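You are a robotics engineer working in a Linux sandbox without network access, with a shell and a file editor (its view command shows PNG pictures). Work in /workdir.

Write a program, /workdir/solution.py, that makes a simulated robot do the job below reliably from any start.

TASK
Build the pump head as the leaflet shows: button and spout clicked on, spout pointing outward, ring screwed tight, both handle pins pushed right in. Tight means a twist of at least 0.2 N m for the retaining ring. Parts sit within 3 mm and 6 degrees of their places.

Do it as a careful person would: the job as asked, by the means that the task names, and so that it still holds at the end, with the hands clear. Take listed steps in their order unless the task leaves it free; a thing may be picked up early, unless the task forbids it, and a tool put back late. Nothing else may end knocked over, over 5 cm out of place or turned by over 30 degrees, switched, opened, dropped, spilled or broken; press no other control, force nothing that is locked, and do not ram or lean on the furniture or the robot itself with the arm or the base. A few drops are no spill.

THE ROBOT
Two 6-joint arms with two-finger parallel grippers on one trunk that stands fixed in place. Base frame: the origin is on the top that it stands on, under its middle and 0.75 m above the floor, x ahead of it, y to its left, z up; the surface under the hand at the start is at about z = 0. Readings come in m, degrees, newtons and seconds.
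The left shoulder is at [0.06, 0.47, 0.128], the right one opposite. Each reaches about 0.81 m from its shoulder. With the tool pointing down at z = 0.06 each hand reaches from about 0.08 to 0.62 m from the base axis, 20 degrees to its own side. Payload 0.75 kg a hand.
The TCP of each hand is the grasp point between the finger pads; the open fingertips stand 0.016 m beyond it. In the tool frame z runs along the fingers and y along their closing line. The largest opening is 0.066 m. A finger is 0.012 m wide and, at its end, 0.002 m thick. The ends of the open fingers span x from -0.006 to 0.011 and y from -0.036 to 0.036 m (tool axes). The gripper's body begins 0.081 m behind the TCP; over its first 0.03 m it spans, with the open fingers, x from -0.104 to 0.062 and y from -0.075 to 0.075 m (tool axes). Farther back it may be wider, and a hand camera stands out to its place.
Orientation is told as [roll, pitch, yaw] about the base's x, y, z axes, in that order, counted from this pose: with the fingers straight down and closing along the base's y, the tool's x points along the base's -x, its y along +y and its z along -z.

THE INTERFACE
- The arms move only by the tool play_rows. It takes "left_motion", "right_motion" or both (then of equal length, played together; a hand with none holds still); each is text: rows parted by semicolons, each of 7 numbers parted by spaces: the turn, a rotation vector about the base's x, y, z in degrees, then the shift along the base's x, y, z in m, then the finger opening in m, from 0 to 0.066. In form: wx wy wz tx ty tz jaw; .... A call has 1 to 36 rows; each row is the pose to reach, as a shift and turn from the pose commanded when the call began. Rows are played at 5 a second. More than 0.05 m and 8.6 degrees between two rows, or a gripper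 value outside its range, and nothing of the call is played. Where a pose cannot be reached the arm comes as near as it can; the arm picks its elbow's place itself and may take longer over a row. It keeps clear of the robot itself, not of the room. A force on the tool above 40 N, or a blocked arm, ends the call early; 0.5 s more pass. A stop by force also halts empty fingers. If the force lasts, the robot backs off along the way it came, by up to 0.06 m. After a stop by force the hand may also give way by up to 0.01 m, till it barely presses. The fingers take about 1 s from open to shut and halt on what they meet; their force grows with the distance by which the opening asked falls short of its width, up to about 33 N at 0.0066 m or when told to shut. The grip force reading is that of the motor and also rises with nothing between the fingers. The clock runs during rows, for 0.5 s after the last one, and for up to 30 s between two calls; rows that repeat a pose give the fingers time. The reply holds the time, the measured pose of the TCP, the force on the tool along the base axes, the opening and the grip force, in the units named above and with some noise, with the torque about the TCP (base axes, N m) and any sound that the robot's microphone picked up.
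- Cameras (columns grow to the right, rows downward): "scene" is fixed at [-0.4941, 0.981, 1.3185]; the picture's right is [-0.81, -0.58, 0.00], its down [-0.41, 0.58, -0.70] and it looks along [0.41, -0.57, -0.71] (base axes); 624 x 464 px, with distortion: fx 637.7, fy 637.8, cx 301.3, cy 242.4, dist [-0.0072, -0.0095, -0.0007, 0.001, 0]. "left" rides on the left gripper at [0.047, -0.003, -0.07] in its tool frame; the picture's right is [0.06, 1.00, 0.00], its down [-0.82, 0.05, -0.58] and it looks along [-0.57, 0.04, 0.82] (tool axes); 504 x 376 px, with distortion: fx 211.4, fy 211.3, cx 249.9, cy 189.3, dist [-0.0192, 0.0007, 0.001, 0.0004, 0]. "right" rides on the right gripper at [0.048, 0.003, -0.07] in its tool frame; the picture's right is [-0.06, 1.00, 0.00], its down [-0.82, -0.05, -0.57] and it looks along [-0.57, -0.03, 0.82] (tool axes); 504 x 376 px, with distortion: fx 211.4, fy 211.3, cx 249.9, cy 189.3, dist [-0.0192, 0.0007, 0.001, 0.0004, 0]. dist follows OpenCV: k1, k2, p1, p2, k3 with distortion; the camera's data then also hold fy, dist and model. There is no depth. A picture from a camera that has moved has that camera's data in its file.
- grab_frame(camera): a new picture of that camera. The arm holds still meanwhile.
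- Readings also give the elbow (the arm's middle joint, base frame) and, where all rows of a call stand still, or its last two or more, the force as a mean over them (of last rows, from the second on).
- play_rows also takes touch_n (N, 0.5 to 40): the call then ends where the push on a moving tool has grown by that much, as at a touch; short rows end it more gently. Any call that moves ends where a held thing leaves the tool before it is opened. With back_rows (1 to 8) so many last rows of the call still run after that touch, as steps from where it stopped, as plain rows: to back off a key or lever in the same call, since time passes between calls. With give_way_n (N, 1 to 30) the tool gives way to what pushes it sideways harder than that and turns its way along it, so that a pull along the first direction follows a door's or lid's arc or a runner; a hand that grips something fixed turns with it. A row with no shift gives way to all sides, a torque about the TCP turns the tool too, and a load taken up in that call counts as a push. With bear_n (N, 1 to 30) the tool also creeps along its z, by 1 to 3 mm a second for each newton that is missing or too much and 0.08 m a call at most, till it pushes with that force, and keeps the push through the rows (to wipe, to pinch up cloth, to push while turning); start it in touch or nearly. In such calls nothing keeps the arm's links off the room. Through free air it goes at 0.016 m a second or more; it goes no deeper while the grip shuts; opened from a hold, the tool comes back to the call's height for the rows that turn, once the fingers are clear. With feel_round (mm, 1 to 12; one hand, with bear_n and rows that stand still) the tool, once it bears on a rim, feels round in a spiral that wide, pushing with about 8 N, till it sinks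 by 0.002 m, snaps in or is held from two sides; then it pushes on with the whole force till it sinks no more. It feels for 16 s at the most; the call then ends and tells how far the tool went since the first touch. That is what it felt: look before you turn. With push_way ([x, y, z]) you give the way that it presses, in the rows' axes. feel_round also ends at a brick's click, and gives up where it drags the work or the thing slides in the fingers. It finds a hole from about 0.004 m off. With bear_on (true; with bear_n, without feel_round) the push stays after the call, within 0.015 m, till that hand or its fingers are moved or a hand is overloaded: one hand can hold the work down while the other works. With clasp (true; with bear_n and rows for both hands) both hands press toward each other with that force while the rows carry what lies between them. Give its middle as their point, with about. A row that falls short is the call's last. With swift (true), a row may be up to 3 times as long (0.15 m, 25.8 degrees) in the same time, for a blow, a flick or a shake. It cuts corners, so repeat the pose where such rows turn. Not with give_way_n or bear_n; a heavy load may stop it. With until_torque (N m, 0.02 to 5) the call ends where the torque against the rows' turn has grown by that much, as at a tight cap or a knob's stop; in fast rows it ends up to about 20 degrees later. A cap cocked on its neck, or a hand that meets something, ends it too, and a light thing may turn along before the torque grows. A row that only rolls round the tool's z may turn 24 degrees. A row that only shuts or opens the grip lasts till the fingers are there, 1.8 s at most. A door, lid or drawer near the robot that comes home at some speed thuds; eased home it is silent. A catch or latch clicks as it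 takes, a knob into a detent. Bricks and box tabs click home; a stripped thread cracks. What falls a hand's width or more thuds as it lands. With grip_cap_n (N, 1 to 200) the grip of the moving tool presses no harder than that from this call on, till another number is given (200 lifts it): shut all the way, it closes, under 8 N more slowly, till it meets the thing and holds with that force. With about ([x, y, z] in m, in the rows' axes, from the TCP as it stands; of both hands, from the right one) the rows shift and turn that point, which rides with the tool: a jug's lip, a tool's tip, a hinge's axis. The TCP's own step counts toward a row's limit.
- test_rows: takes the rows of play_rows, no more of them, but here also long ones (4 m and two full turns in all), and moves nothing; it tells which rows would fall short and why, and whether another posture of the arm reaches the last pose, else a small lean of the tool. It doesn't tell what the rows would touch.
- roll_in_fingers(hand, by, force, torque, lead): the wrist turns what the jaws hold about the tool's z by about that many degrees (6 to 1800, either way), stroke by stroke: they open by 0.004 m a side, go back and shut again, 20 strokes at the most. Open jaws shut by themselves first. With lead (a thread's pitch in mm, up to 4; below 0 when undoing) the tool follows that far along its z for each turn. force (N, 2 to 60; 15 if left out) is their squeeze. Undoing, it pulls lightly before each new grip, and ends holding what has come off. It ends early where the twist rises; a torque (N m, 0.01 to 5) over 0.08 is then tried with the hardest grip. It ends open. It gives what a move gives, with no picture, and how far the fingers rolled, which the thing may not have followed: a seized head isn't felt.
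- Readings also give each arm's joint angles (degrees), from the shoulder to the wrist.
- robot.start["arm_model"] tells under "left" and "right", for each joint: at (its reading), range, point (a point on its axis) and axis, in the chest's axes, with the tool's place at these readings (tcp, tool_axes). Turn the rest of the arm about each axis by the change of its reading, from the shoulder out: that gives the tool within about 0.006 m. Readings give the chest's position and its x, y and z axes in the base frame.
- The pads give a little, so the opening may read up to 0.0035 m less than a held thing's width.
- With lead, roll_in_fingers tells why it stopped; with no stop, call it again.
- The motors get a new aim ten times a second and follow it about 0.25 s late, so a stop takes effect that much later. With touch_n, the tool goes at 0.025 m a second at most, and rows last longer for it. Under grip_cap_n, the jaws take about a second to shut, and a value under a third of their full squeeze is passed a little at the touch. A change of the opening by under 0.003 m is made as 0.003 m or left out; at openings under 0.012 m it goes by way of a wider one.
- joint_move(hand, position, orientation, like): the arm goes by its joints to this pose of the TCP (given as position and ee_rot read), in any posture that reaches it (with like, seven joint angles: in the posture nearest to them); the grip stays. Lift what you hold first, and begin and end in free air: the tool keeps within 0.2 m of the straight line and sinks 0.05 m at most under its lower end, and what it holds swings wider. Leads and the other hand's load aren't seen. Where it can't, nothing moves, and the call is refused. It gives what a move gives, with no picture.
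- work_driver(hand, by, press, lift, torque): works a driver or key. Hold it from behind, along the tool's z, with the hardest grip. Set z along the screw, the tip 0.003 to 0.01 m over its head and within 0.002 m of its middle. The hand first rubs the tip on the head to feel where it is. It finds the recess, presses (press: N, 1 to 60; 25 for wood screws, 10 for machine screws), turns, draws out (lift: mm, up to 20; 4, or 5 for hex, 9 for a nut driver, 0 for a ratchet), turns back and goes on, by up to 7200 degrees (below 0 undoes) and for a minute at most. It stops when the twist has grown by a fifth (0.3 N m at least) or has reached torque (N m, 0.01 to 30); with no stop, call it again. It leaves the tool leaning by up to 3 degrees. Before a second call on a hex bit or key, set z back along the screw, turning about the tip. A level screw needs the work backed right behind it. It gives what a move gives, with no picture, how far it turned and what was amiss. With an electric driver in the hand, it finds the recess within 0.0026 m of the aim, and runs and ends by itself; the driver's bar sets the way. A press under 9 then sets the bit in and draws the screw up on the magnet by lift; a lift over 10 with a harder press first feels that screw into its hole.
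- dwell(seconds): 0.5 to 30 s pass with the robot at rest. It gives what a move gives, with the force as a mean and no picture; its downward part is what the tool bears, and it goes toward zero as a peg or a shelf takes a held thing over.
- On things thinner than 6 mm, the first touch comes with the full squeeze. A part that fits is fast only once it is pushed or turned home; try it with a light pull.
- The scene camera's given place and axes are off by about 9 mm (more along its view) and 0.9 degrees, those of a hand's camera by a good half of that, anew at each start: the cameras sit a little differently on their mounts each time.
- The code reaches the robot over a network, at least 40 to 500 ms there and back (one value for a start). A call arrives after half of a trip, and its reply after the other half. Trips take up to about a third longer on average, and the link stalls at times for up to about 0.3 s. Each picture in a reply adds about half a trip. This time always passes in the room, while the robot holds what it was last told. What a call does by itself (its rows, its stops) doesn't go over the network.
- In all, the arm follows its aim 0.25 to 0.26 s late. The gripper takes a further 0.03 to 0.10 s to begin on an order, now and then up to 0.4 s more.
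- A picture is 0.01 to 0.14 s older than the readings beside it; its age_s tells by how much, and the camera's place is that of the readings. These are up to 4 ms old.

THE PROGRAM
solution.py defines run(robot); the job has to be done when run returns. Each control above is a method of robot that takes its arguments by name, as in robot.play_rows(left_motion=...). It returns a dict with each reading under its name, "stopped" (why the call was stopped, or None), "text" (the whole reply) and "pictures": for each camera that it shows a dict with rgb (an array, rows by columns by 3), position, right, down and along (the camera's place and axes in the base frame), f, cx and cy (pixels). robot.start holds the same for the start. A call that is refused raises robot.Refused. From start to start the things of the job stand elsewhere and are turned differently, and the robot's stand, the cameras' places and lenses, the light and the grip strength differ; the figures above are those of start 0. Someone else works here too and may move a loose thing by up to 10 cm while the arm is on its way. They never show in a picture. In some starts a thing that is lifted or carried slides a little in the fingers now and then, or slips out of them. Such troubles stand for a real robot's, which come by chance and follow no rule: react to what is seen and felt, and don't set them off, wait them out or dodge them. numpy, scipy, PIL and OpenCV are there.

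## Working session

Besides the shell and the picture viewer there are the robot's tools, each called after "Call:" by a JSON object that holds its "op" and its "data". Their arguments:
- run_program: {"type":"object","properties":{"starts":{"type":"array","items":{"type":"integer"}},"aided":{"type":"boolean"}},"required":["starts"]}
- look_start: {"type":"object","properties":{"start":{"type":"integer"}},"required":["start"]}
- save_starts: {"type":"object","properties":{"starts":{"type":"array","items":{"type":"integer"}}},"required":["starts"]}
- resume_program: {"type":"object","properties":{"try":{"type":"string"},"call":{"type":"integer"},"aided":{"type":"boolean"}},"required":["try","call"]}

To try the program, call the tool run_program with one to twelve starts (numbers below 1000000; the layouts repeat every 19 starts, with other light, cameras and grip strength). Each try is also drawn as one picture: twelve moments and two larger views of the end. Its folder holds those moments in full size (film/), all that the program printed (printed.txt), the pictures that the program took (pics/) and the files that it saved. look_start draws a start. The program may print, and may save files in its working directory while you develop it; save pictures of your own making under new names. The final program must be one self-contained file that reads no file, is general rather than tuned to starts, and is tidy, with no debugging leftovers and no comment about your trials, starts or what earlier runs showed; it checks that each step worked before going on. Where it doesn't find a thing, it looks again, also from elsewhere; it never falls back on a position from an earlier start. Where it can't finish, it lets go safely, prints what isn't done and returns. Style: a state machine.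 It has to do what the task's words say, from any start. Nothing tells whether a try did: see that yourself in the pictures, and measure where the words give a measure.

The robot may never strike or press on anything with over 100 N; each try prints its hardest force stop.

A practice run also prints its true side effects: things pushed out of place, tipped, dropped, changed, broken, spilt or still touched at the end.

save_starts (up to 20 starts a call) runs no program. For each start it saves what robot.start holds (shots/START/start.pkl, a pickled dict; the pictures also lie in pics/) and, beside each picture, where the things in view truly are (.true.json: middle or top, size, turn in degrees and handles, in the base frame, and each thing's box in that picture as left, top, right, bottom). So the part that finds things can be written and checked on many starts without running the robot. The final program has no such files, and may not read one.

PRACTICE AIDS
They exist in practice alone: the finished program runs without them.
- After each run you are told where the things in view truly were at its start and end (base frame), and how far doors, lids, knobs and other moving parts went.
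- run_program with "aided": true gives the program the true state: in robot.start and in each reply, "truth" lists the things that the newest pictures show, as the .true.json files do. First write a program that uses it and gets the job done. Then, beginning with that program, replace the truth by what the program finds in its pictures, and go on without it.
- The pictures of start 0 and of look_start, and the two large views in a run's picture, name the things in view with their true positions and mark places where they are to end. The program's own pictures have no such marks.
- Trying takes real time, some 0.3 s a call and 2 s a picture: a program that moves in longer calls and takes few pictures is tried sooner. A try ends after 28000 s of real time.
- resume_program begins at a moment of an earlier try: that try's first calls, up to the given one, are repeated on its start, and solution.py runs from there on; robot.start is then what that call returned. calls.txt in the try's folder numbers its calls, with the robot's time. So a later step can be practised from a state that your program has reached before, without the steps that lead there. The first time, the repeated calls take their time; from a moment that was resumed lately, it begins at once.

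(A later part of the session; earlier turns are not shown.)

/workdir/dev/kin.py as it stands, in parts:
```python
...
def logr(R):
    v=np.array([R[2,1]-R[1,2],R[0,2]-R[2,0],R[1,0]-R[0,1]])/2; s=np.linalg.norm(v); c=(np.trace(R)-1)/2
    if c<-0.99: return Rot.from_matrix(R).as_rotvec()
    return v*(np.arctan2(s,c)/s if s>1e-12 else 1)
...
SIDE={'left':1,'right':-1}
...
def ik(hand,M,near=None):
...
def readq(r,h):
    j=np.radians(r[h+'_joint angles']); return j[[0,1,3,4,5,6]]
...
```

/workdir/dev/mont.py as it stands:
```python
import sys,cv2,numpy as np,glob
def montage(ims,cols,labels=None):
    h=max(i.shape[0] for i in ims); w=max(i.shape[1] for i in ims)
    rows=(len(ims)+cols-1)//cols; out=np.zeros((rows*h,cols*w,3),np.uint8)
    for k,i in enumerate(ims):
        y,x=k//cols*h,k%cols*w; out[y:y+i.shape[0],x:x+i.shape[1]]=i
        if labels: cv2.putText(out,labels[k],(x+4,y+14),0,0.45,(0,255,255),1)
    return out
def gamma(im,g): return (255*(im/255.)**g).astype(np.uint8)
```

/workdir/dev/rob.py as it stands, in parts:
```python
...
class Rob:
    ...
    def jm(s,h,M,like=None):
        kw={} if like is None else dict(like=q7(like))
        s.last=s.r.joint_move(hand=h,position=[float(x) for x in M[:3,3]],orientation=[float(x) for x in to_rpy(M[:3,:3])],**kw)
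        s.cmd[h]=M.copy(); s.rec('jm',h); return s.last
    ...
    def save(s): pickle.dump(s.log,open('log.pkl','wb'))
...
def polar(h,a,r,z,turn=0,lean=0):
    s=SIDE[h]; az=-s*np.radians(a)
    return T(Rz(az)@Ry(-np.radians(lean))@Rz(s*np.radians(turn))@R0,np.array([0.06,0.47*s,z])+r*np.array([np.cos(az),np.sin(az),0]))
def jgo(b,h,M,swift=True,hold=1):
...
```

Call:
{"op": "run_program", "data": {"starts": [12,13,14,15,16,17,18], "aided": true}}

```text
start 12: the program ran to its end; ended at 133 s after 106 calls; force stops 0; side effects: none; picture: runs/010_start12/film.png
truly, at the start (base frame, m): pump housing middle [0.211, 0.026, 0.027], turned -138.0 degrees; pump bellows middle [0.413, 0.118, 0.023], turned 147.0 degrees; carrying handle middle [0.46, -0.224, 0.008], turned 78.0 degrees; handle pin middle [0.366, 0.296, 0.016], turned 93.0 degrees; handle pin middle [0.366, 0.221, 0.016], turned 93.0 degrees; pump button middle [0.231, -0.268, 0.009], turned 103.0 degrees; retaining ring middle [0.339, -0.297, 0.01], turned -79.0 degrees; pouring spout middle [0.339, 0.374, 0.015], turned -72.0 degrees; leaflet middle [0.616, 0.092, 0.133], turned -87.0 degrees
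truly, at the end (base frame, m): pump housing middle [0.211, 0.026, 0.027], turned -138.0 degrees; air valve middle [0.168, 0.318, 0.017], turned -34.0 degrees; pump spring middle [0.168, 0.236, 0.017], turned 49.0 degrees; pump bellows middle [0.413, 0.118, 0.023], turned 147.0 degrees; carrying handle middle [0.46, -0.224, 0.008], turned 78.0 degrees; handle pin middle [0.366, 0.296, 0.016], turned 93.0 degrees; handle pin middle [0.366, 0.221, 0.016], turned 93.0 degrees; pump button middle [0.231, -0.268, 0.009], turned 103.0 degrees; retaining ring middle [0.339, -0.297, 0.01], turned -79.0 degrees
real 114 sim 133.1 pics 34

start 13: the program ran to its end; ended at 82 s after 74 calls; force stops 0; side effects: none; picture: runs/010_start13/film.png
truly, at the start (base frame, m): pump housing middle [0.083, -0.153, 0.027], turned 137.0 degrees; air valve middle [0.159, 0.015, 0.017], turned -40.0 degrees; pump spring middle [0.308, -0.081, 0.017], turned -42.0 degrees; pump bellows middle [0.33, -0.502, 0.023], turned -11.0 degrees; carrying handle middle [0.305, -0.2, 0.008], turned -116.0 degrees; handle pin middle [0.316, 0.096, 0.016], turned 93.0 degrees; handle pin middle [0.316, 0.021, 0.016], turned 93.0 degrees; pump button middle [0.331, -0.378, 0.009], turned 91.0 degrees; retaining ring middle [0.16, -0.344, 0.01], turned -66.0 degrees; pouring spout middle [0.239, 0.228, 0.007], turned -34.0 degrees; bezel ring middle [0.319, 0.44, 0.006], turned -90.0 degrees; bezel ring middle [0.319, 0.525, 0.006], turned -90.0 degrees; push button middle [0.224, 0.486, 0.008], turned -90.0 degrees; leaflet middle [0.573, 0.8, 0.133], turned -90.0 degrees; leaflet middle [0.573, -0.14, 0.133], turned -90.0 degrees
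truly, at the end (base frame, m): pump housing middle [0.083, -0.153, 0.027], turned 137.0 degrees; air valve middle [0.159, 0.015, 0.017], turned -40.0 degrees; pump spring middle [0.308, -0.081, 0.017], turned -42.0 degrees; pump bellows middle [0.33, -0.502, 0.023], turned -11.0 degrees; carrying handle middle [0.305, -0.2, 0.008], turned -116.0 degrees; handle pin middle [0.316, 0.096, 0.016], turned 93.0 degrees; handle pin middle [0.316, 0.021, 0.016], turned 93.0 degrees; pump button middle [0.331, -0.378, 0.009], turned 91.0 degrees; retaining ring middle [0.16, -0.344, 0.01], turned -66.0 degrees; pouring spout middle [0.239, 0.228, 0.007], turned -34.0 degrees; bezel ring middle [0.319, 0.44, 0.006], turned -90.0 degrees; bezel ring middle [0.319, 0.525, 0.006], turned -90.0 degrees; push button middle [0.224, 0.486, 0.008], turned -90.0 degrees
real 74 sim 82.3 pics 26

start 14: the program ran to its end; ended at 137 s after 106 calls; force stops 0; side effects: none; picture: runs/010_start14/film.png
truly, at the start (base frame, m): pump housing middle [0.309, 0.034, 0.027], turned 53.0 degrees; air valve middle [0.306, -0.115, 0.017], turned -114.0 degrees; pump spring middle [0.433, 0.001, 0.017], turned 103.0 degrees; pump bellows middle [0.108, -0.075, 0.023], turned -18.0 degrees; carrying handle middle [0.34, -0.248, 0.008], turned -61.0 degrees; handle pin middle [0.366, 0.246, 0.016], turned 93.0 degrees; handle pin middle [0.366, 0.171, 0.016], turned 93.0 degrees; pump button middle [0.165, -0.283, 0.009], turned -174.0 degrees; retaining ring middle [0.194, -0.388, 0.01], turned -14.0 degrees; pouring spout middle [0.197, 0.282, 0.007], turned -158.0 degrees; leaflet middle [0.619, 0.047, 0.133], turned -91.0 degrees
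truly, at the end (base frame, m): pump housing middle [0.309, 0.034, 0.027], turned 53.0 degrees; air valve middle [0.306, -0.115, 0.017], turned -114.0 degrees; pump spring middle [0.433, 0.001, 0.017], turned 103.0 degrees; pump bellows middle [0.108, -0.075, 0.023], turned -18.0 degrees; carrying handle middle [0.34, -0.248, 0.008], turned -61.0 degrees; handle pin middle [0.366, 0.246, 0.016], turned 93.0 degrees; handle pin middle [0.366, 0.171, 0.016], turned 93.0 degrees; pump button middle [0.165, -0.283, 0.009], turned -174.0 degrees; retaining ring middle [0.194, -0.388, 0.01], turned -14.0 degrees; pouring spout middle [0.197, 0.282, 0.007], turned -158.0 degrees
real 115 sim 136.7 pics 34

start 15: the program ran to its end; ended at 114 s after 106 calls; force stops 0; side effects: none; picture: runs/010_start15/film.png
truly, at the start (base frame, m): pump housing middle [0.338, 0.028, 0.027], turned -40.0 degrees; air valve middle [0.362, 0.158, 0.009], turned 134.0 degrees; pump spring middle [0.08, 0.149, 0.017], turned -105.0 degrees; pump bellows middle [0.136, 0.026, 0.023], turned 0.0 degrees; carrying handle middle [0.296, -0.166, 0.008], turned -165.0 degrees; handle pin middle [0.316, 0.246, 0.016], turned 93.0 degrees; handle pin middle [0.316, 0.171, 0.016], turned 93.0 degrees; pump button middle [0.145, -0.159, 0.009], turned 37.0 degrees; retaining ring middle [0.242, -0.381, 0.01], turned 129.0 degrees; pouring spout middle [0.221, 0.29, 0.015], turned -104.0 degrees; leaflet middle [0.563, 0.02, 0.133], turned -95.0 degrees
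truly, at the end (base frame, m): pump housing middle [0.338, 0.028, 0.027], turned -40.0 degrees; air valve middle [0.362, 0.158, 0.009], turned 134.0 degrees; pump spring middle [0.08, 0.149, 0.017], turned -105.0 degrees; pump bellows middle [0.136, 0.026, 0.023], turned 0.0 degrees; carrying handle middle [0.296, -0.166, 0.008], turned -165.0 degrees; handle pin middle [0.316, 0.246, 0.016], turned 93.0 degrees; handle pin middle [0.316, 0.171, 0.016], turned 93.0 degrees; pump button middle [0.145, -0.159, 0.009], turned 37.0 degrees; retaining ring middle [0.242, -0.381, 0.01], turned 129.0 degrees; pouring spout middle [0.221, 0.29, 0.015], turned -104.0 degrees; bezel ring middle [0.319, 0.675, 0.006], turned -90.0 degrees
real 100 sim 114.3 pics 34

start 16: the program ran to its end; ended at 113 s after 106 calls; force stops 0; side effects: none; picture: runs/010_start16/film.png
truly, at the start (base frame, m): pump housing middle [0.21, 0.038, 0.027], turned 77.0 degrees; air valve middle [0.317, 0.199, 0.025], turned 90.0 degrees; pump spring middle [0.364, 0.07, 0.017], turned -65.0 degrees; pump bellows middle [0.432, 0.051, 0.023], turned 37.0 degrees; carrying handle middle [0.408, -0.064, 0.008], turned -100.0 degrees; handle pin middle [0.366, 0.246, 0.016], turned 93.0 degrees; handle pin middle [0.366, 0.171, 0.016], turned 93.0 degrees; pump button middle [0.227, -0.1, 0.009], turned 32.0 degrees; retaining ring middle [0.176, -0.315, 0.01], turned -124.0 degrees; pouring spout middle [0.3, 0.38, 0.007], turned -68.0 degrees; leaflet middle [0.612, 0.083, 0.133], turned -90.0 degrees
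truly, at the end (base frame, m): pump housing middle [0.21, 0.038, 0.027], turned 77.0 degrees; air valve middle [0.317, 0.199, 0.025], turned 90.0 degrees; pump spring middle [0.364, 0.07, 0.017], turned -65.0 degrees; pump bellows middle [0.432, 0.051, 0.023], turned 37.0 degrees; carrying handle middle [0.408, -0.064, 0.008], turned -100.0 degrees; handle pin middle [0.366, 0.246, 0.016], turned 93.0 degrees; handle pin middle [0.366, 0.171, 0.016], turned 93.0 degrees; retaining ring middle [0.176, -0.315, 0.01], turned -124.0 degrees; pouring spout middle [0.3, 0.38, 0.007], turned -68.0 degrees; bezel ring middle [0.369, 0.59, 0.006], turned -90.0 degrees
real 104 sim 112.7 pics 34

start 17: the program ran to its end; ended at 105 s after 102 calls; force stops 1, the hardest at 40 N; side effects: none; picture: runs/010_start17/film.png
truly, at the start (base frame, m): pump housing middle [0.201, 0.095, 0.027], turned -134.0 degrees; air valve middle [0.446, 0.103, 0.017], turned 148.0 degrees; pump spring middle [0.392, 0.028, 0.017], turned 45.0 degrees; pump bellows middle [0.112, -0.174, 0.023], turned 4.0 degrees; carrying handle middle [0.377, -0.129, 0.008], turned -172.0 degrees; handle pin middle [0.316, 0.296, 0.016], turned 93.0 degrees; handle pin middle [0.316, 0.221, 0.016], turned 93.0 degrees; pump button middle [0.218, -0.093, 0.009], turned 32.0 degrees; retaining ring middle [0.199, -0.203, 0.01], turned -26.0 degrees; pouring spout middle [0.238, 0.342, 0.015], turned -32.0 degrees; leaflet middle [0.576, 0.043, 0.133], turned -88.0 degrees
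truly, at the end (base frame, m): pump housing middle [0.201, 0.095, 0.027], turned -134.0 degrees; air valve middle [0.446, 0.103, 0.017], turned 148.0 degrees; pump spring middle [0.392, 0.028, 0.017], turned 45.0 degrees; pump bellows middle [0.112, -0.174, 0.023], turned 4.0 degrees; carrying handle middle [0.377, -0.129, 0.008], turned -172.0 degrees; handle pin middle [0.316, 0.296, 0.016], turned 93.0 degrees; handle pin middle [0.316, 0.221, 0.016], turned 93.0 degrees; pump button middle [0.218, -0.093, 0.009], turned 32.0 degrees; retaining ring middle [0.199, -0.203, 0.01], turned -26.0 degrees; pouring spout middle [0.238, 0.342, 0.015], turned -32.0 degrees; bezel ring middle [0.319, 0.64, 0.006], turned -90.0 degrees; bezel ring middle [0.319, 0.725, 0.006], turned -90.0 degrees
right stopped in row 9 (right hand): the force on the tool passed its limit at 40 N (the readings are from after the stop); the commanded pose is now the measured one
real 101 sim 105.4 pics 33

start 18: the program ran to its end; ended at 118 s after 106 calls; force stops 0; side effects: none; picture: runs/010_start18/film.png
truly, at the start (base frame, m): pump housing middle [0.401, 0.077, 0.027], turned 130.0 degrees; air valve middle [0.115, 0.245, 0.017], turned -129.0 degrees; pump spring middle [0.222, 0.127, 0.017], turned 162.0 degrees; pump bellows middle [0.215, -0.02, 0.023], turned -81.0 degrees; carrying handle middle [0.447, -0.12, 0.008], turned -90.0 degrees; handle pin middle [0.366, 0.296, 0.016], turned 93.0 degrees; handle pin middle [0.366, 0.221, 0.016], turned 93.0 degrees; pump button middle [0.334, -0.135, 0.009], turned 150.0 degrees; retaining ring middle [0.15, -0.142, 0.01], turned 52.0 degrees; pouring spout middle [0.296, 0.35, 0.028], turned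 -90.0 degrees; leaflet middle [0.62, 0.076, 0.133], turned -89.0 degrees
truly, at the end (base frame, m): pump housing middle [0.401, 0.077, 0.027], turned 130.0 degrees; air valve middle [0.115, 0.245, 0.017], turned -129.0 degrees; pump spring middle [0.222, 0.127, 0.017], turned 162.0 degrees; pump bellows middle [0.215, -0.02, 0.023], turned -81.0 degrees; carrying handle middle [0.447, -0.12, 0.008], turned -90.0 degrees; handle pin middle [0.366, 0.296, 0.016], turned 93.0 degrees; handle pin middle [0.366, 0.221, 0.016], turned 93.0 degrees; pump button middle [0.334, -0.135, 0.009], turned 150.0 degrees; retaining ring middle [0.15, -0.142, 0.01], turned 52.0 degrees; pouring spout middle [0.296, 0.35, 0.028], turned -90.0 degrees; bezel ring middle [0.369, 0.64, 0.006], turned -90.0 degrees; push button middle [0.274, 0.686, 0.008], turned -90.0 degrees; bezel ring middle [0.369, 0.725, 0.006], turned -90.0 degrees
real 100 sim 117.8 pics 34
```

```bash
cd /workdir
df -h /workdir | tail -1; du -sh runs; python3 -c "
import sys; sys.path.insert(0,'dev')
from mont import *; import pickle
L=[e for e in pickle.load(open('runs/009_start6/log.pkl','rb')) if e['kind']=='pic' and e['name'].startswith('survey')]
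cv2.imwrite('v/a.png',montage([e['pic']['rgb'][:,:,::-1] for e in L],4,[e['hand']+e['name'] for e in L]))
"
```

```text
/dev/vda        252G  2.1G   80G   3% /
705M	runs
```

View /workdir/v/a.png

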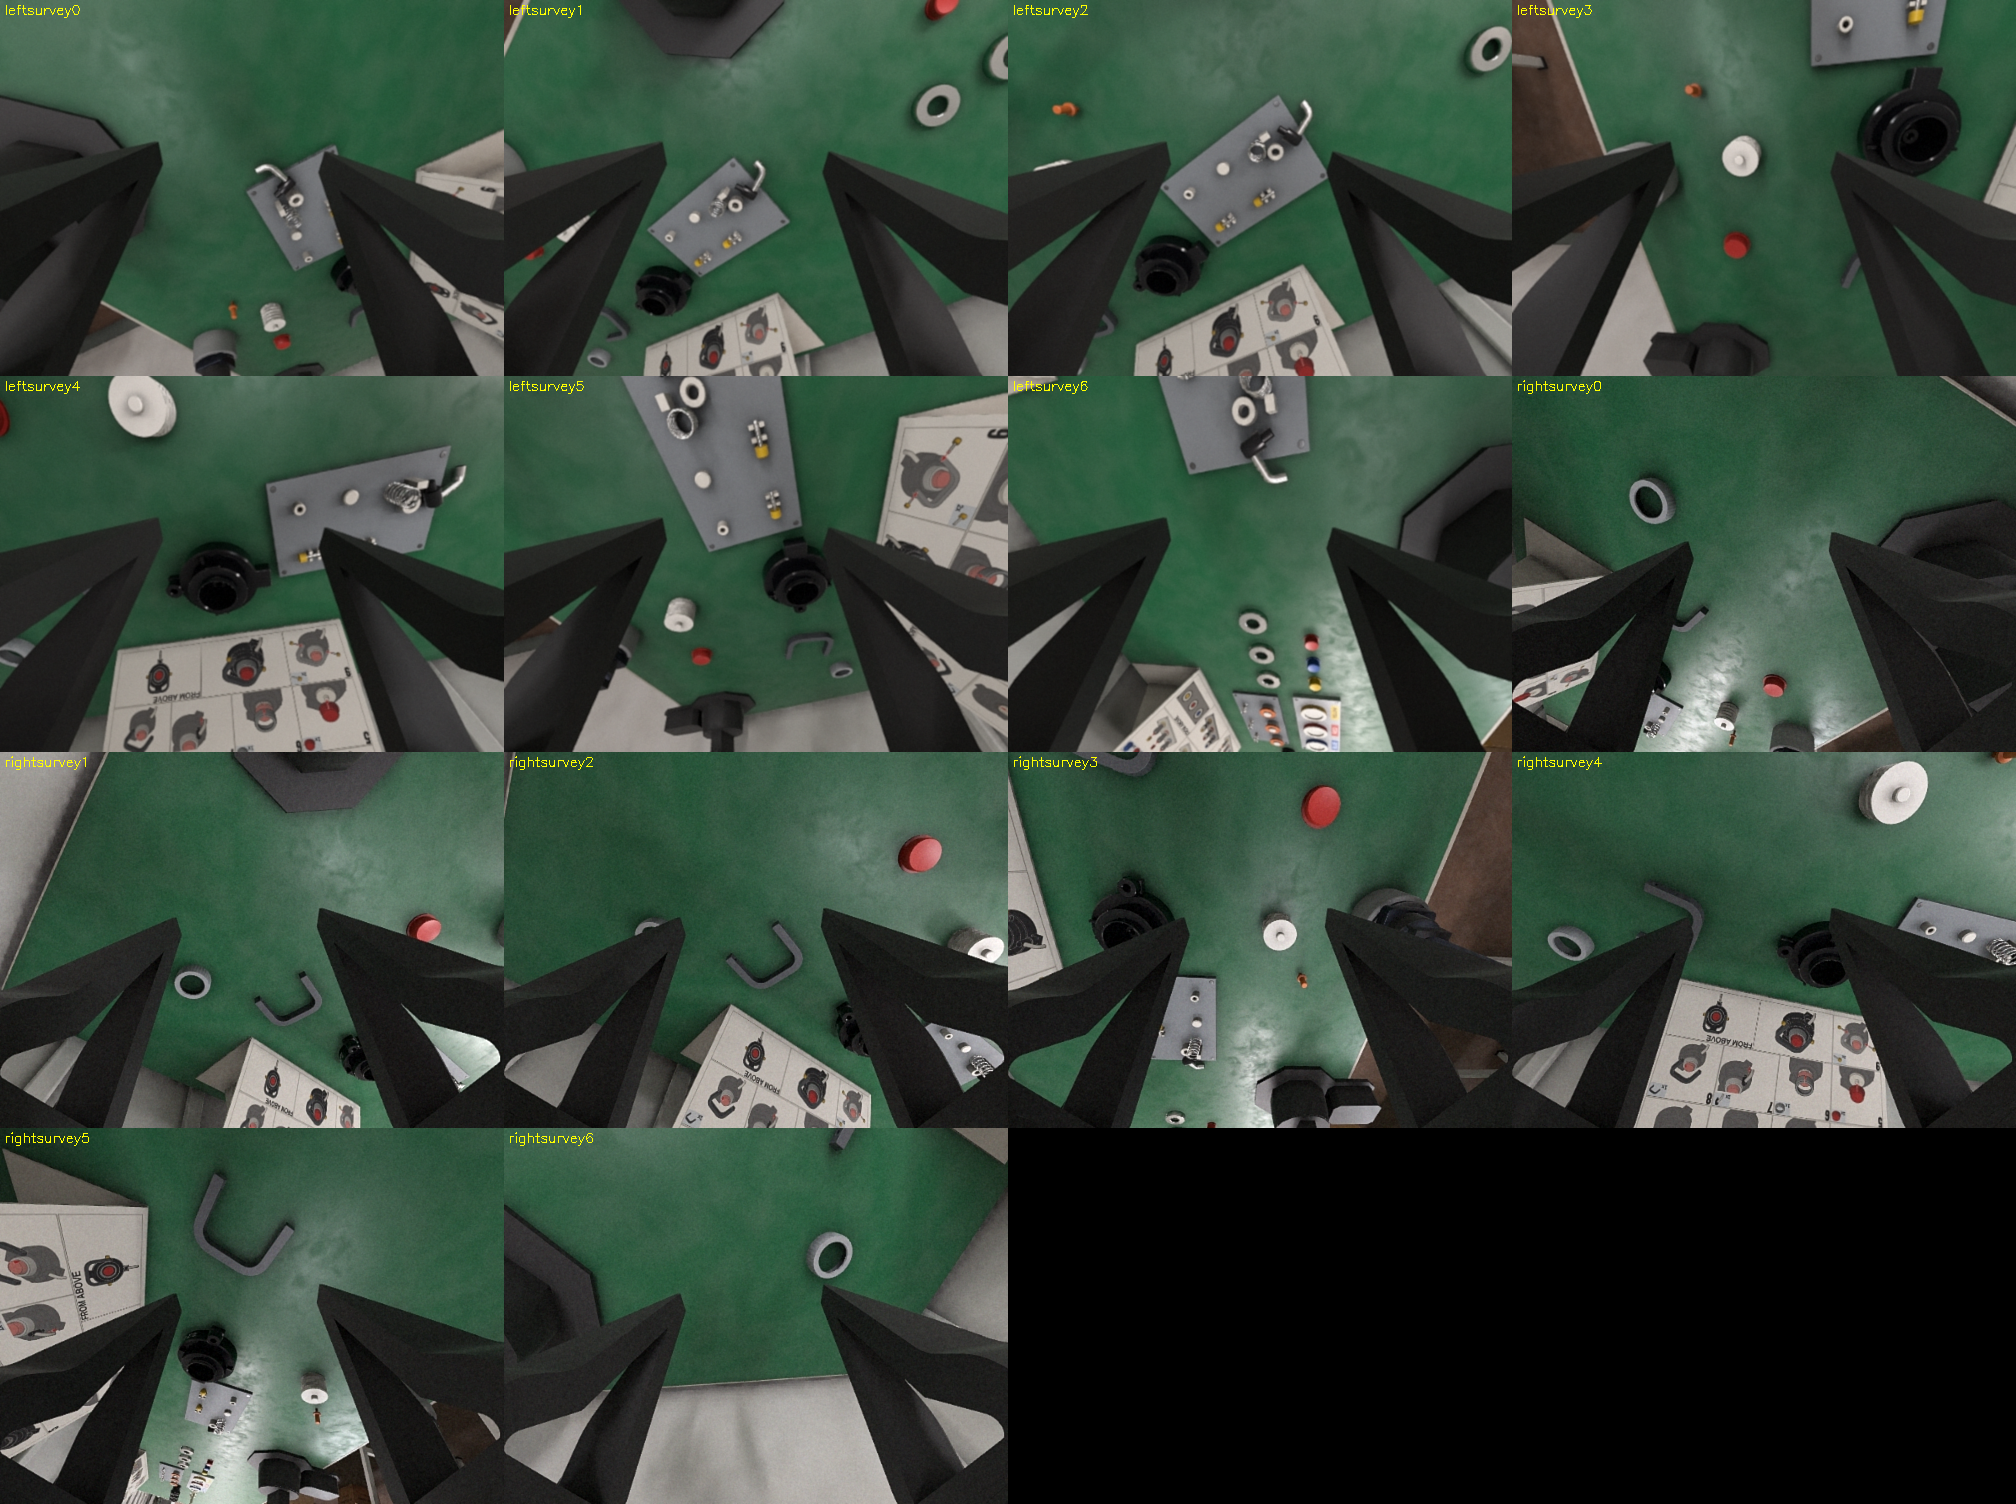

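```bash
cd /workdir/dev; cat > data.py <<'EOF'
import glob,pickle
def load(s):
    return pickle.load(open(glob.glob(f'/workdir/runs/0{"09" if s<12 else "10"}_start{s}/log.pkl')[0],'rb'))
EOF
cat > fric.py <<'EOF'
import sys; sys.path.insert(0,'/workdir/dev')
from rob import *; from data import *
np.set_printoptions(precision=2,suppress=True,linewidth=200)
rows=[]
for s in range(19):
    L=load(s)
    for i,e in enumerate(L):
        if 'q1' not in e: continue
        h=e['hand']; q=readq(e['read'],h)
        if e['read']['stopped']: print(s,h,np.degrees(e['q0']),np.degrees(e['q1']),np.degrees(q),e['read'][h+'_position'],e['read'][h+'_contact_force']); continue
        rows.append((s,h=='left',*e['q1'],*(e['q1']-e['q0']),*(q-e['q1'])))
A=np.array(rows); np.save('fric.npy',A)
q=A[:,2:8]; d=np.degrees(A[:,8:14]); err=np.degrees(A[:,14:20]); sg=np.sign(d)
def levers(q):
    a=q[:,1]+UPA; b=q[:,1]+q[:,2]
    zx=np.sin(b)*np.cos(q[:,4])+np.cos(b)*np.sin(q[:,4])*np.cos(q[:,3])
    return np.sin(a),np.sin(b),zx
u,f,t=levers(q)
for j in range(6):
    k=abs(d[:,j])>4
    F={0:[u*0+1,sg[:,0]],1:[u*0+1,u,f,t,sg[:,1],sg[:,1]*u,sg[:,1]*f,sg[:,1]*t],2:[u*0+1,f,t,sg[:,2],sg[:,2]*f,sg[:,2]*t],3:[u*0+1,sg[:,3]],4:[u*0+1,t,sg[:,4],sg[:,4]*abs(t)],5:[u*0+1,sg[:,5]]}[j]
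    F=np.array(F).T; c=np.linalg.lstsq(F[k],err[k,j],rcond=None)[0]; r=err[:,j]-F@c
    print('joint',j+1,k.sum(),c,'rms %.2f'%r[k].std())
    for hand in (1,0):
        print('   per start bias',np.array([r[k&(A[:,0]==s)&(A[:,1]==hand)].mean() for s in range(19)]))
        print('   per start fric',np.array([-(r*sg[:,j])[k&(A[:,0]==s)&(A[:,1]==hand)].mean() for s in range(19)]))
EOF
python3 fric.py 2>&1 | grep -v Warn
```

```text
17 right [ 53.44  -1.1  103.84  14.12  71.11 -67.69] [  5.   -22.5  110.26   0.    92.23  -0.  ] [ -23.3  -20.1  102.1   10.6  107.7 -135.4] [0.2717, -0.5231, 0.2785] [-1.5, -0.4, 2.2]
joint 1 510 [-0.42 -0.33] rms 3.46
   per start bias [ 0.4   0.41  0.36 -0.66  0.42  0.45  0.42  0.46 -0.85  1.71  0.33  0.4   0.47  0.38  0.36  0.04  0.38  0.41 -0.05]
   per start fric [ 0.06 -0.13 -0.01 -1.08 -0.07  0.13  0.01 -0.04 -0.21  4.96 -0.01  0.03 -0.03  0.02  0.08  0.45 -0.02 -0.08  0.2 ]
   per start bias [ 1.05  0.45  0.41 -1.09  0.41  0.4   0.49 -2.37 -0.33  0.47 -1.88  0.37  0.38 -5.33  0.45  0.49  0.37 -1.19  0.37]
   per start fric [ 2.63 -0.05  0.05 -0.89 -0.1   0.15  0.33 -0.76 -0.29  0.73 -2.19 -0.06  0.1  -2.36 -0.03 -0.1  -0.04 -1.57  0.03]
joint 2 793 [ 4.   -3.23 -2.32 -3.49  6.    0.86 -7.18  3.64] rms 6.54
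   per start bias [-0.57 -0.35 -0.32 -4.39 -0.37 -0.44 -0.42 -0.42 -1.22 20.28 -0.69 -0.76 -0.96 -0.61 -0.48  0.21 -0.42 -0.89  0.29]
   per start fric [-0.2  -0.39 -0.24 -0.54 -0.18 -0.16 -0.38 -0.12 -0.16  4.78 -0.21 -0.44 -0.39 -0.28 -0.22  0.15 -0.19 -0.23 -0.32]
   per start bias [10.32 -0.34  0.19 -0.33 -0.38  0.14  1.17 -3.48 -0.44  5.76 -5.85  0.5  -0.56 -2.36 -0.94 -0.25  0.07 -7.    0.52]
   per start fric [ 4.13 -0.1  -0.17  0.69 -0.25 -0.16  0.57 -0.43  0.1   0.67 -2.06  0.33 -0.32 -0.14 -0.41 -0.28 -0.08 -0.43  0.12]
joint 3 1189 [  9.18  -8.92   2.49 -24.08  23.65  -0.01] rms 7.51
   per start bias [  0.29   0.19   0.21   4.02   0.24   0.36   0.22   0.42   0.45 -18.81   0.22   0.36   0.33   0.44   0.4   -0.02   0.21   0.41   1.1 ]
   per start fric [-0.25 -0.17 -0.15 -0.27 -0.16 -0.24 -0.2   0.05 -0.02  4.76 -0.21 -0.31 -0.38  0.05 -0.07 -0.1  -0.22 -0.18  0.17]
   per start bias [-11.29   0.08  -0.11  -1.97   0.48   0.09  -1.03   5.24   0.25  -7.5    3.26   0.16   0.31   3.31   0.21  -0.11   0.13  12.66   0.  ]
   per start fric [ 1.56 -0.03 -0.08  0.22 -0.02 -0.07  0.18 -0.03 -0.15 -0.34 -1.12  0.13 -0.04  0.1  -0.21 -0.16 -0.    0.3  -0.15]
joint 4 226 [ 0.79 -0.42] rms 3.81
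   per start bias [-0.69 -0.74 -0.76  1.02 -0.78 -0.82 -0.69 -0.81 -0.68  3.56 -0.83 -0.74 -0.78 -0.73 -0.76 -0.77 -0.78 -0.83 -0.76]
   per start fric [-0.14 -0.09 -0.05  0.86 -0.06 -0.08 -0.07 -0.25  0.02 -4.57 -0.14 -0.12 -0.1  -0.38 -0.07 -0.08 -0.05 -0.08  0.01]
   per start bias [ 1.91 -0.87 -0.7  -0.49 -0.85 -0.93 -0.18  5.75 -0.35 -3.15  4.05 -0.69 -0.78 14.32 -0.73 -0.8  -0.85  3.08 -0.85]
   per start fric [-1.18  0.03 -0.    0.21 -0.06 -0.08 -0.01 -2.59 -0.45  3.15  5.45 -0.12 -0.07 -1.37 -0.13 -0.14 -0.04  2.88 -0.05]
joint 5 1128 [-0.27  0.74 -0.7   0.79] rms 3.76
   per start bias [ 0.27  0.35  0.25 -2.    0.23  0.16  0.28  0.11  0.62  0.15  0.3   0.15  0.28  0.16  0.15  0.26  0.25  0.18 -1.04]
   per start fric [-0.27 -0.29 -0.27  0.09 -0.29 -0.2  -0.28 -0.36 -0.2   2.48 -0.2  -0.24 -0.2  -0.21 -0.2  -0.19 -0.2  -0.24  0.64]
   per start bias [ 3.93  0.33  0.28  3.73 -0.    0.22  0.35 -5.34  0.53 -2.83  3.43  0.05  0.17 -0.06  0.16  0.3   0.25 -3.27  0.28]
   per start fric [ 0.73 -0.27 -0.22  0.   -0.18 -0.25 -0.13  0.66 -0.25  0.35  0.08 -0.18 -0.23  1.53 -0.24 -0.28 -0.27  1.34 -0.31]
joint 6 639 [ 2.97 -0.73] rms 21.96
   per start bias [-2.99 -3.02 -3.01  8.32 -2.93 -2.96 -2.93 -2.88 -2.62 41.36 -2.95 -2.99 -2.92 -3.01 -2.97 -1.12 -2.93 -2.95 -2.15]
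   per start fric [-0.37 -0.3  -0.22 -0.47 -0.22 -0.28 -0.06 -0.16  0.06  3.28 -0.29 -0.13 -0.24 -0.31 -0.02 -0.63 -0.24 -0.23 -0.19]
   per start bias [ 19.52  -2.94  -2.89  -1.81  -2.92  -2.96   0.14  23.55  -2.7   27.52 -29.29  -2.93  -2.89  21.26  -2.87  -2.86  -2.95 -32.01  -2.93]
   per start fric [ 1.66 -0.19 -0.16 -0.52 -0.06 -0.15 -0.07  1.67 -0.6   7.81  3.66  0.06 -0.32 -3.38 -0.39 -0.12 -0.21 -8.11 -0.19]
```

```bash
cd /workdir/dev; cat > fric0.py <<'EOF'
import sys; sys.path.insert(0,'/workdir/dev')
from rob import *; from data import *
np.set_printoptions(precision=1,suppress=True,linewidth=200)
for s in range(19):
    L=load(s); bad=set()
    for i,e in enumerate(L):
        if 'q1' not in e or e['hand'] in bad: continue
        h=e['hand']; q=readq(e['read'],h)
        if np.abs(np.degrees(q-e['q1'])).max()>3.6:
            bad.add(h); print(s,h,i,'from',np.degrees(e['q0']),'to',np.degrees(e['q1']),'err',np.degrees(q-e['q1']),(e['cmd'][h][:3,3]*1000).round(),e['read'][h+'_position'],e['read']['stopped'])
EOF
python3 fric0.py; sed -n 1,12p ../runs/009_start3/calls.txt | cut -c1-250
```

```text
0 right 95 from [ 61.7  46.   31.7  13.6  87.4 138. ] to [ 89.5 -11.2 114.2   0.1  87.1   0.5] err [-12.7  28.1 -37.3   6.1   0.3  62.6] [  62. -213.  170.] [0.1397, -0.0374, 0.1797] None
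1 right 75 from [  5.  -22.5 110.3   0.   92.2  -0. ] to [ 59.4  39.2  42.4   0.1 108.5   0.5] err [-0.4 -1.4  3.9  0.  -1.5 -0.1] [313. -42. 170.] [0.3125, -0.0488, 0.1636] None
3 left 38 from [75.5 10.  88.9  0.1 91.2  0.5] to [ 77.5  13.6  84.6 -13.9  87.8 -66.2] err [-0.9 -1.   2.1  5.2  1.7 24.1] [194.  84. 170.] [0.1798, 0.0983, 0.1638] None
3 right 71 from [  5.  -22.5 110.3   0.   92.2  -0. ] to [ 80.4  45.   32.5 -14.7 107.7 -71.9] err [-3.8 -3.3  5.4  1.2 -1.3  3.8] [196.  42. 170.] [0.2237, 0.0226, 0.1729] None
4 right 79 from [  5.  -22.5 110.3   0.   92.2  -0. ] to [ 69.1  32.3  54.4   0.1 103.3   0.4] err [-0.4 -1.   3.8 -0.1 -2.  -0. ] [229. -26. 170.] [0.23, -0.0327, 0.1598] None
6 right 95 from [ 54.9  44.2  35.   13.6  86.  137.7] to [ 78.4  -1.4 103.4   0.1  88.    0.3] err [-1.8  5.7 -5.6  1.1  0.2  9.7] [ 122. -165.  170.] [0.1346, -0.1387, 0.1633] None
7 right 47 from [  5.  -22.5 110.3   0.   92.2  -0. ] to [ 83.2  -9.1 112.    0.1  87.2   0.8] err [-7.  -1.3 -0.8  0.2  1.4  0.4] [  91. -203.  170.] [0.1227, -0.2111, 0.1807] None
8 left 46 from [ 50.1  -1.8 103.3  -0.1  78.5 -65.3] to [ 57.8 -22.6 124.4   0.1  88.3   0.4] err [-5.2  0.8 -0.8 -0.2  0.4 -1.7] [165. 302. 170.] [0.1825, 0.3102, 0.1709] None
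9 left 34 from [  5.  -22.5 110.3  -0.   92.2  -0. ] to [ 79.4  44.5  33.5 -14.7 107.2 -71.9] err [-2.8 -2.8  4.6  0.8 -1.   3.2] [205. -39. 170.] [0.2245, -0.0226, 0.1728] None
9 right 67 from [ 69.8   8.6  92.6  15.4  65.  130.9] to [ 85.1 -15.  118.6   0.2  91.5   0.6] err [ -8.4  14.6 -14.3   8.3 -14.6  71.3] [  78. -251.  170.] [0.1121, -0.1263, 0.1584] None
10 right 79 from [ 76.8  36.4  47.3   0.1 106.3   0.5] to [ 78.2  42.6  36.9 -14.5 105.7 -71.4] err [-1.4 -5.4 10.4 13.5  0.7 67.4] [214.  32. 170.] [0.1751, 0.0062, 0.1633] None
11 right 79 from [  5.  -22.5 110.3   0.   92.2  -0. ] to [ 69.   48.3  25.6   0.1 116.2   0.4] err [-0.2 -1.7  4.7  0.2 -2.1 -0. ] [245.  13. 170.] [0.245, 0.0087, 0.1623] None
13 right 51 from [  5.  -22.5 110.3   0.   92.2  -0. ] to [ 86.6  -9.3 112.2   0.1  87.2   0.7] err [-10.3  -2.1   0.4  -0.    0.6  -0.7] [  76. -203.  170.] [0.1217, -0.2152, 0.1787] None
15 left 74 from [48.3  9.9 88.4  0.1 81.7 32.4] to [ 83.5 -11.1 113.5  -0.1  77.7 -32.9] err [-6.8  5.6 -4.9 -0.   1.4 12.9] [ 93. 179. 170.] [0.1328, 0.1631, 0.1651] None
17 right 80 from [ 76.4  45.6  30.7   0.1 113.8   0.4] to [ 76.4  43.3  41.    0.1 105.8   0.4] err [-0.3  3.9 -2.1 -0.1  1.2 -0.2] [181.  28. 139.] [0.1837, 0.0296, 0.1136] None
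18 left 70 from [ 30.4 -17.  119.2   5.   79.3  72.4] to [ 81.4 -28.3 128.    0.1  80.3  35.1] err [-4.9  1.9 -0.8  0.5 -0.1  2.9] [ 91. 267. 170.] [0.1074, 0.2638, 0.167] None
18 right 82 from [ 58.5  44.2  39.2   0.1 106.7   0.4] to [ 58.5  47.1  27.8   0.1 115.2   0.5] err [ 0.  -0.1  3.6  0.1 -1.6  0.1] [329. -31. 170.] [0.3275, -0.0329, 0.1545] None
1 1.7 s joint_move
2 3.7 s joint_move
3 6.4 s play_rows
4 6.9 s grab_frame
5 9.4 s play_rows
6 9.9 s grab_frame
7 11.7 s play_rows
8 12.1 s grab_frame
9 14.5 s play_rows
10 14.9 s grab_frame
11 17.5 s play_rows
12 17.9 s grab_frame
```

```bash
cd /workdir/dev; python3 -c "
import pickle
d=pickle.load(open('/workdir/shots/0/start.pkl','rb'))
for h in ('left','right'):
    for k,v in d['arm_model'][h].items(): print(h,k,v)
"; python3 - <<'EOF'
import sys; sys.path.insert(0,'/workdir/dev')
from rob import *; from data import *
m={h:[] for h in SIDE}
for s in range(19):
    for e in load(s):
        m[e['hand']].append(np.degrees(readq(e['read'],e['hand'])))
for h in SIDE: print(h,np.min(m[h],0),np.max(m[h],0),np.sort(np.array(m[h])[:,0])[-30:])
EOF
```

```text
left at [51.87, 16.98, 0.0, 68.16, 0.01, 95.54, 51.77]
left range [[-175.0, 175.0], [-104.0, 70.0], [0.0, 0.0], [2.0, 178.0], [-175.0, 175.0], [-105.0, 126.0], [-175.0, 175.0]]
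left point [[0.06, 0.47, -0.048], [0.06, 0.47, 0.0], [0.06, 0.47, 0.0], [0.1492, 0.3563, 0.2696], [0.2723, 0.1995, 0.2865], [0.3338, 0.1211, 0.295], [0.333, 0.1221, 0.1903]]
left axis [[0.0, 0.0, -1.0], [0.7866, 0.6174, 0.0], [0.0, 0.0, 0.0], [0.7866, 0.6174, 0.0], [-0.6152, 0.7838, -0.0848], [0.7866, 0.6174, -0.0002], [0.0075, -0.0092, 0.9999]]
left slides [False, False, False, False, False, False, False]
left tcp [0.3324, 0.123, 0.0953]
left tool_axes [[-1.0, 0.001, 0.0067], [0.0011, 1.0, 0.0092], [-0.0067, 0.0092, -0.9999]]
right at [40.94, 8.82, 0.0, 79.66, 0.03, 92.27, 40.91]
right range [[-175.0, 175.0], [-104.0, 70.0], [0.0, 0.0], [2.0, 178.0], [-175.0, 175.0], [-105.0, 126.0], [-175.0, 175.0]]
right point [[0.06, -0.47, -0.048], [0.06, -0.47, 0.0], [0.06, -0.47, 0.0], [0.1392, -0.4013, 0.2874], [0.2902, -0.2703, 0.2927], [0.3657, -0.2048, 0.2953], [0.3647, -0.2057, 0.1906]]
right axis [[0.0, 0.0, 1.0], [-0.6552, 0.7554, 0.0], [0.0, 0.0, 0.0], [-0.6552, 0.7554, 0.0], [0.7552, 0.655, 0.0265], [-0.6553, 0.7554, 0.0006], [-0.0103, -0.0081, -0.9999]]
right slides [False, False, False, False, False, False, False]
right tcp [0.3638, -0.2064, 0.0956]
right tool_axes [[-1.0, 0.0004, 0.0095], [0.0003, 1.0, -0.0081], [-0.0095, -0.0081, -0.9999]]
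left [  -0.4  -37.6   30.   -14.5   44.2 -120.4] [ 76.8  46.5 147.4  37.6 114.4 172.9] [75.4 75.4 75.5 75.6 75.6 75.6 76.4 76.4 76.4 76.5 76.5 76.5 76.6 76.6
 76.6 76.6 76.6 76.6 76.6 76.6 76.6 76.6 76.6 76.7 76.7 76.7 76.7 76.8
 76.8 76.8]
right [ -23.3  -49.9   16.1  -14.8   41.6 -175.4] [ 76.9  49.4 154.7  31.2 118.9 175.4] [76.7 76.7 76.7 76.7 76.7 76.7 76.7 76.7 76.7 76.7 76.7 76.7 76.7 76.7
 76.7 76.7 76.8 76.8 76.8 76.8 76.8 76.8 76.8 76.8 76.8 76.8 76.8 76.8
 76.8 76.9]
```

```bash
cd /workdir; cat >> dev/rob.py <<'EOF'
def rowtext(C,poses,jaw=0.066):
    return ';'.join(' '.join('%.4f'%x for x in np.degrees(logr(M[:3,:3]@C[:3,:3].T)))+' '+' '.join('%.6f'%x for x in M[:3,3]-C[:3,3])+' %.4f'%jaw for M in poses)
EOF
cat > solution.py <<'EOF'
import sys,time; sys.path.insert(0,'/workdir/dev')
from rob import *
def run(robot):
    b=Rob(robot)
    park=lambda h:polar(h,5,0.24,0.24)
    for h in SIDE: b.jm(h,park(h),ik(h,park(h)))
    h='right'
    for r,z in ((0.2,0.1),(0.3,0.03),(0.3,0.2),(0.4,0.03)):
        A=[60,70,75,78,82,86,90,95,100,105,110,120,130]
        print(r,z,robot.test_rows(right_motion=rowtext(b.cmd[h],[polar(h,a,r,z) for a in A]))['text'][:900])
    for a in (80,90,100,115):
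        print(a,robot.test_rows(right_motion=rowtext(b.cmd[h],[polar(h,a,0.3,0.1)]))['text'][:500])
        try: b.jm(h,polar(h,a,0.3,0.2)); print(b.last['right_joint angles']); b.jm(h,park(h),ik(h,park(h)))
        except robot.Refused as e: print(e)
    b.jm(h,polar(h,70,0.3,0.2)); print(jgo(b,h,polar(h,85,0.3,0.2),False)['text'])
    print(b.rows(h,[b.cmd[h]])['text'][:300])
EOF
```

```text
(no output)
```

Call:
{"op": "run_program", "data": {"starts": [9], "aided": true}}

```text
start 9: the program ran to its end; ended at 12 s after 17 calls; force stops 0; side effects: none; picture: runs/011_start9/film.png
truly, at the start (base frame, m): pump housing middle [0.177, -0.059, 0.027], turned -173.0 degrees; air valve middle [0.357, -0.01, 0.017], turned 129.0 degrees; pump spring middle [0.131, 0.054, 0.017], turned -16.0 degrees; pump bellows middle [0.013, -0.114, 0.023], turned -140.0 degrees; carrying handle middle [0.081, 0.17, 0.008], turned -117.0 degrees; handle pin middle [0.084, -0.296, 0.016], turned -87.0 degrees; handle pin middle [0.084, -0.221, 0.016], turned -87.0 degrees; pump button middle [0.035, 0.29, 0.009], turned -173.0 degrees; retaining ring middle [0.183, 0.303, 0.01], turned 17.0 degrees; pouring spout middle [0.224, -0.313, 0.007], turned -91.0 degrees
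truly, at the end (base frame, m): pump housing middle [0.177, -0.059, 0.027], turned -173.0 degrees; air valve middle [0.357, -0.01, 0.017], turned 129.0 degrees; pump spring middle [0.131, 0.054, 0.017], turned -16.0 degrees; pump bellows middle [0.013, -0.114, 0.023], turned -140.0 degrees; carrying handle middle [0.081, 0.17, 0.008], turned -117.0 degrees; handle pin middle [0.084, -0.296, 0.016], turned -87.0 degrees; handle pin middle [0.084, -0.221, 0.016], turned -87.0 degrees; pump button middle [0.035, 0.29, 0.009], turned -173.0 degrees; retaining ring middle [0.183, 0.303, 0.01], turned 17.0 degrees; pouring spout middle [0.224, -0.313, 0.007], turned -91.0 degrees; leaflet middle [-0.175, 0.008, 0.133], turned 89.0 degrees
ould meet the robot's body; short by 0.006 m and 1.0 degrees; no clear posture reaches the last pose from here)
0.4 0.03 right hand would fall short: row 4, 5, 6, 7, 8, 9, 10, 11, 12, 13 (row 4: the arm would meet the robot's body; short by 0.009 m and 1.0 degrees; no clear posture reaches the last pose from here)
80 right hand would fall short: row 1 (row 1: the arm would meet the robot's body; short by 0.025 m and 5.0 degrees; no clear posture reaches the last pose from here; it does with the tool turned by [-9.0, 12.0, 0.0] degrees about the base axes)
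it found no way there; nothing moved
90 right hand would fall short: row 1 (row 1: the arm would meet the robot's body; short by 0.091 m and 20.0 degrees; no clear posture reaches the last pose from here; it does with the tool turned by [0.0, 30.0, 0.0] degrees about the base axes)
it found no way there; nothing moved
100 right hand would fall short: row 1 (row 1: the arm would meet the robot's body; short by 0.146 m and 33.0 degrees; no clear posture reaches the last pose from here)
it found no way there; nothing moved
115 right hand would fall short: row 1 (row 1: the arm would meet the robot's body; short by 0.209 m and 49.0 degrees; no clear posture reaches the last pose from here)
it found no way there; nothing moved
clock: 10.6
left_position: [0.3001, 0.4488, 0.2347]
left_ee_rot: [-0.1, 1.2, -5.1]
left_contact_force: [5.1, -1.0, 1.4]
left_torque: [0.0, 0.15, 0.02]
left_gripper_width: 0.066
left_grip_force: 0.0
left_joint angles: [5.0, -21.5, 0.0, 110.5, 0.1, 92.3, -0.1]
left_elbow: [0.006, 0.4749, 0.429]
right_position: [0.1298, -0.1814, 0.1958]
right_ee_rot: [0.1, 0.8, 76.4]
right_contact_force: [-0.1, -4.7, -1.5]
right_torque: [-0.07, -0.05, 0.01]
right_gripper_width: 0.066
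right_grip_force: 0.0
right_joint angles: [76.3, -10.8, 0.0, 108.1, 0.1, 83.5, -0.2]
right_elbow: [0.0609, -0.4679, 0.4339]
right hand out of reach, approached as far as the arm can: row 1 (row 1: the arm would meet the robot's body; short by 0.004 m and 1.0 degrees)
right joints allow a turn about the tool's z of: [170.0, -170.0]
chest position: [0.0, -0.0002, 0.1281]
chest axes: [[1.0, 0.0, 0.0], [0.0, 1.0, 0.0], [0.0, 0.0, 1.0]]
clock: 11.5
left_position: [0.3001, 0.4488, 0.2347]
left_ee_rot: [-0.1, 1.2, -5.1]
left_contact_force: [4.3, -1.1, 1.9]
left_mean force: [4.4, -0.74, 1.58]
left_torque: [-0.01, 0.11, 0.01]
left_gripper_width: 0.066
left_grip_force: 0.1
left_joint angles: [5.0, -21.5, 0.0, 110.5, 0.1, 92.3, -0.1]
lef
```

```bash
cd /workdir; cat runs/011_start9/printed.txt | cut -c1-900
```

```text
0.2 0.1 right hand would fall short: row 4, 5, 6, 7, 8, 9, 10, 11, 12, 13 (row 4: the arm would meet the robot's body; short by 0.004 m and 1.0 degrees; no clear posture reaches the last pose from here)
0.3 0.03 right hand would fall short: row 4, 5, 6, 7, 8, 9, 10, 11, 12, 13 (row 4: the arm would meet the robot's body; short by 0.006 m and 1.0 degrees; no clear posture reaches the last pose from here)
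0.3 0.2 right hand would fall short: row 4, 5, 6, 7, 8, 9, 10, 11, 12, 13 (row 4: the arm would meet the robot's body; short by 0.006 m and 1.0 degrees; no clear posture reaches the last pose from here)
0.4 0.03 right hand would fall short: row 4, 5, 6, 7, 8, 9, 10, 11, 12, 13 (row 4: the arm would meet the robot's body; short by 0.009 m and 1.0 degrees; no clear posture reaches the last pose from here)
80 right hand would fall short: row 1 (row 1: the arm would meet the robot's body; short by 0.025 m and 5.0 degrees; no clear posture reaches the last pose from here; it does with the tool turned by [-9.0, 12.0, 0.0] degrees about the base axes)
it found no way there; nothing moved
90 right hand would fall short: row 1 (row 1: the arm would meet the robot's body; short by 0.091 m and 20.0 degrees; no clear posture reaches the last pose from here; it does with the tool turned by [0.0, 30.0, 0.0] degrees about the base axes)
it found no way there; nothing moved
100 right hand would fall short: row 1 (row 1: the arm would meet the robot's body; short by 0.146 m and 33.0 degrees; no clear posture reaches the last pose from here)
it found no way there; nothing moved
115 right hand would fall short: row 1 (row 1: the arm would meet the robot's body; short by 0.209 m and 49.0 degrees; no clear posture reaches the last pose from here)
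it found no way there; nothing moved
clock: 10.6
left_position: [0.3001, 0.4488, 0.2347]
left_ee_rot: [-0.1, 1.2, -5.1]
left_contact_force: [5.1, -1.0, 1.4]
left_torque: [0.0, 0.15, 0.02]
left_gripper_width: 0.066
left_grip_force: 0.0
left_joint angles: [5.0, -21.5, 0.0, 110.5, 0.1, 92.3, -0.1]
left_elbow: [0.006, 0.4749, 0.429]
right_position: [0.1298, -0.1814, 0.1958]
right_ee_rot: [0.1, 0.8, 76.4]
right_contact_force: [-0.1, -4.7, -1.5]
right_torque: [-0.07, -0.05, 0.01]
right_gripper_width: 0.066
right_grip_force: 0.0
right_joint angles: [76.3, -10.8, 0.0, 108.1, 0.1, 83.5, -0.2]
right_elbow: [0.0609, -0.4679, 0.4339]
right hand out of reach, approached as far as the arm can: row 1 (row 1: the arm would meet the robot's body; short by 0.004 m and 1.0 degrees)
right joints allow a turn about the tool's z of: [170.0, -170.0]
chest position: [0.0, -0.0002, 0.1281]
chest axes: [[1.0, 0.0, 0.0], [0.0, 1.0, 0.0], [0.0, 0.0, 1.0]]
clock: 11.5
left_position: [0.3001, 0.4488, 0.2347]
left_ee_rot: [-0.1, 1.2, -5.1]
left_contact_force: [4.3, -1.1, 1.9]
left_mean force: [4.4, -0.74, 1.58]
left_torque: [-0.01, 0.11, 0.01]
left_gripper_width: 0.066
left_grip_force: 0.1
left_joint angles: [5.0, -21.5, 0.0, 110.5, 0.1, 92.3, -0.1]
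lef
```

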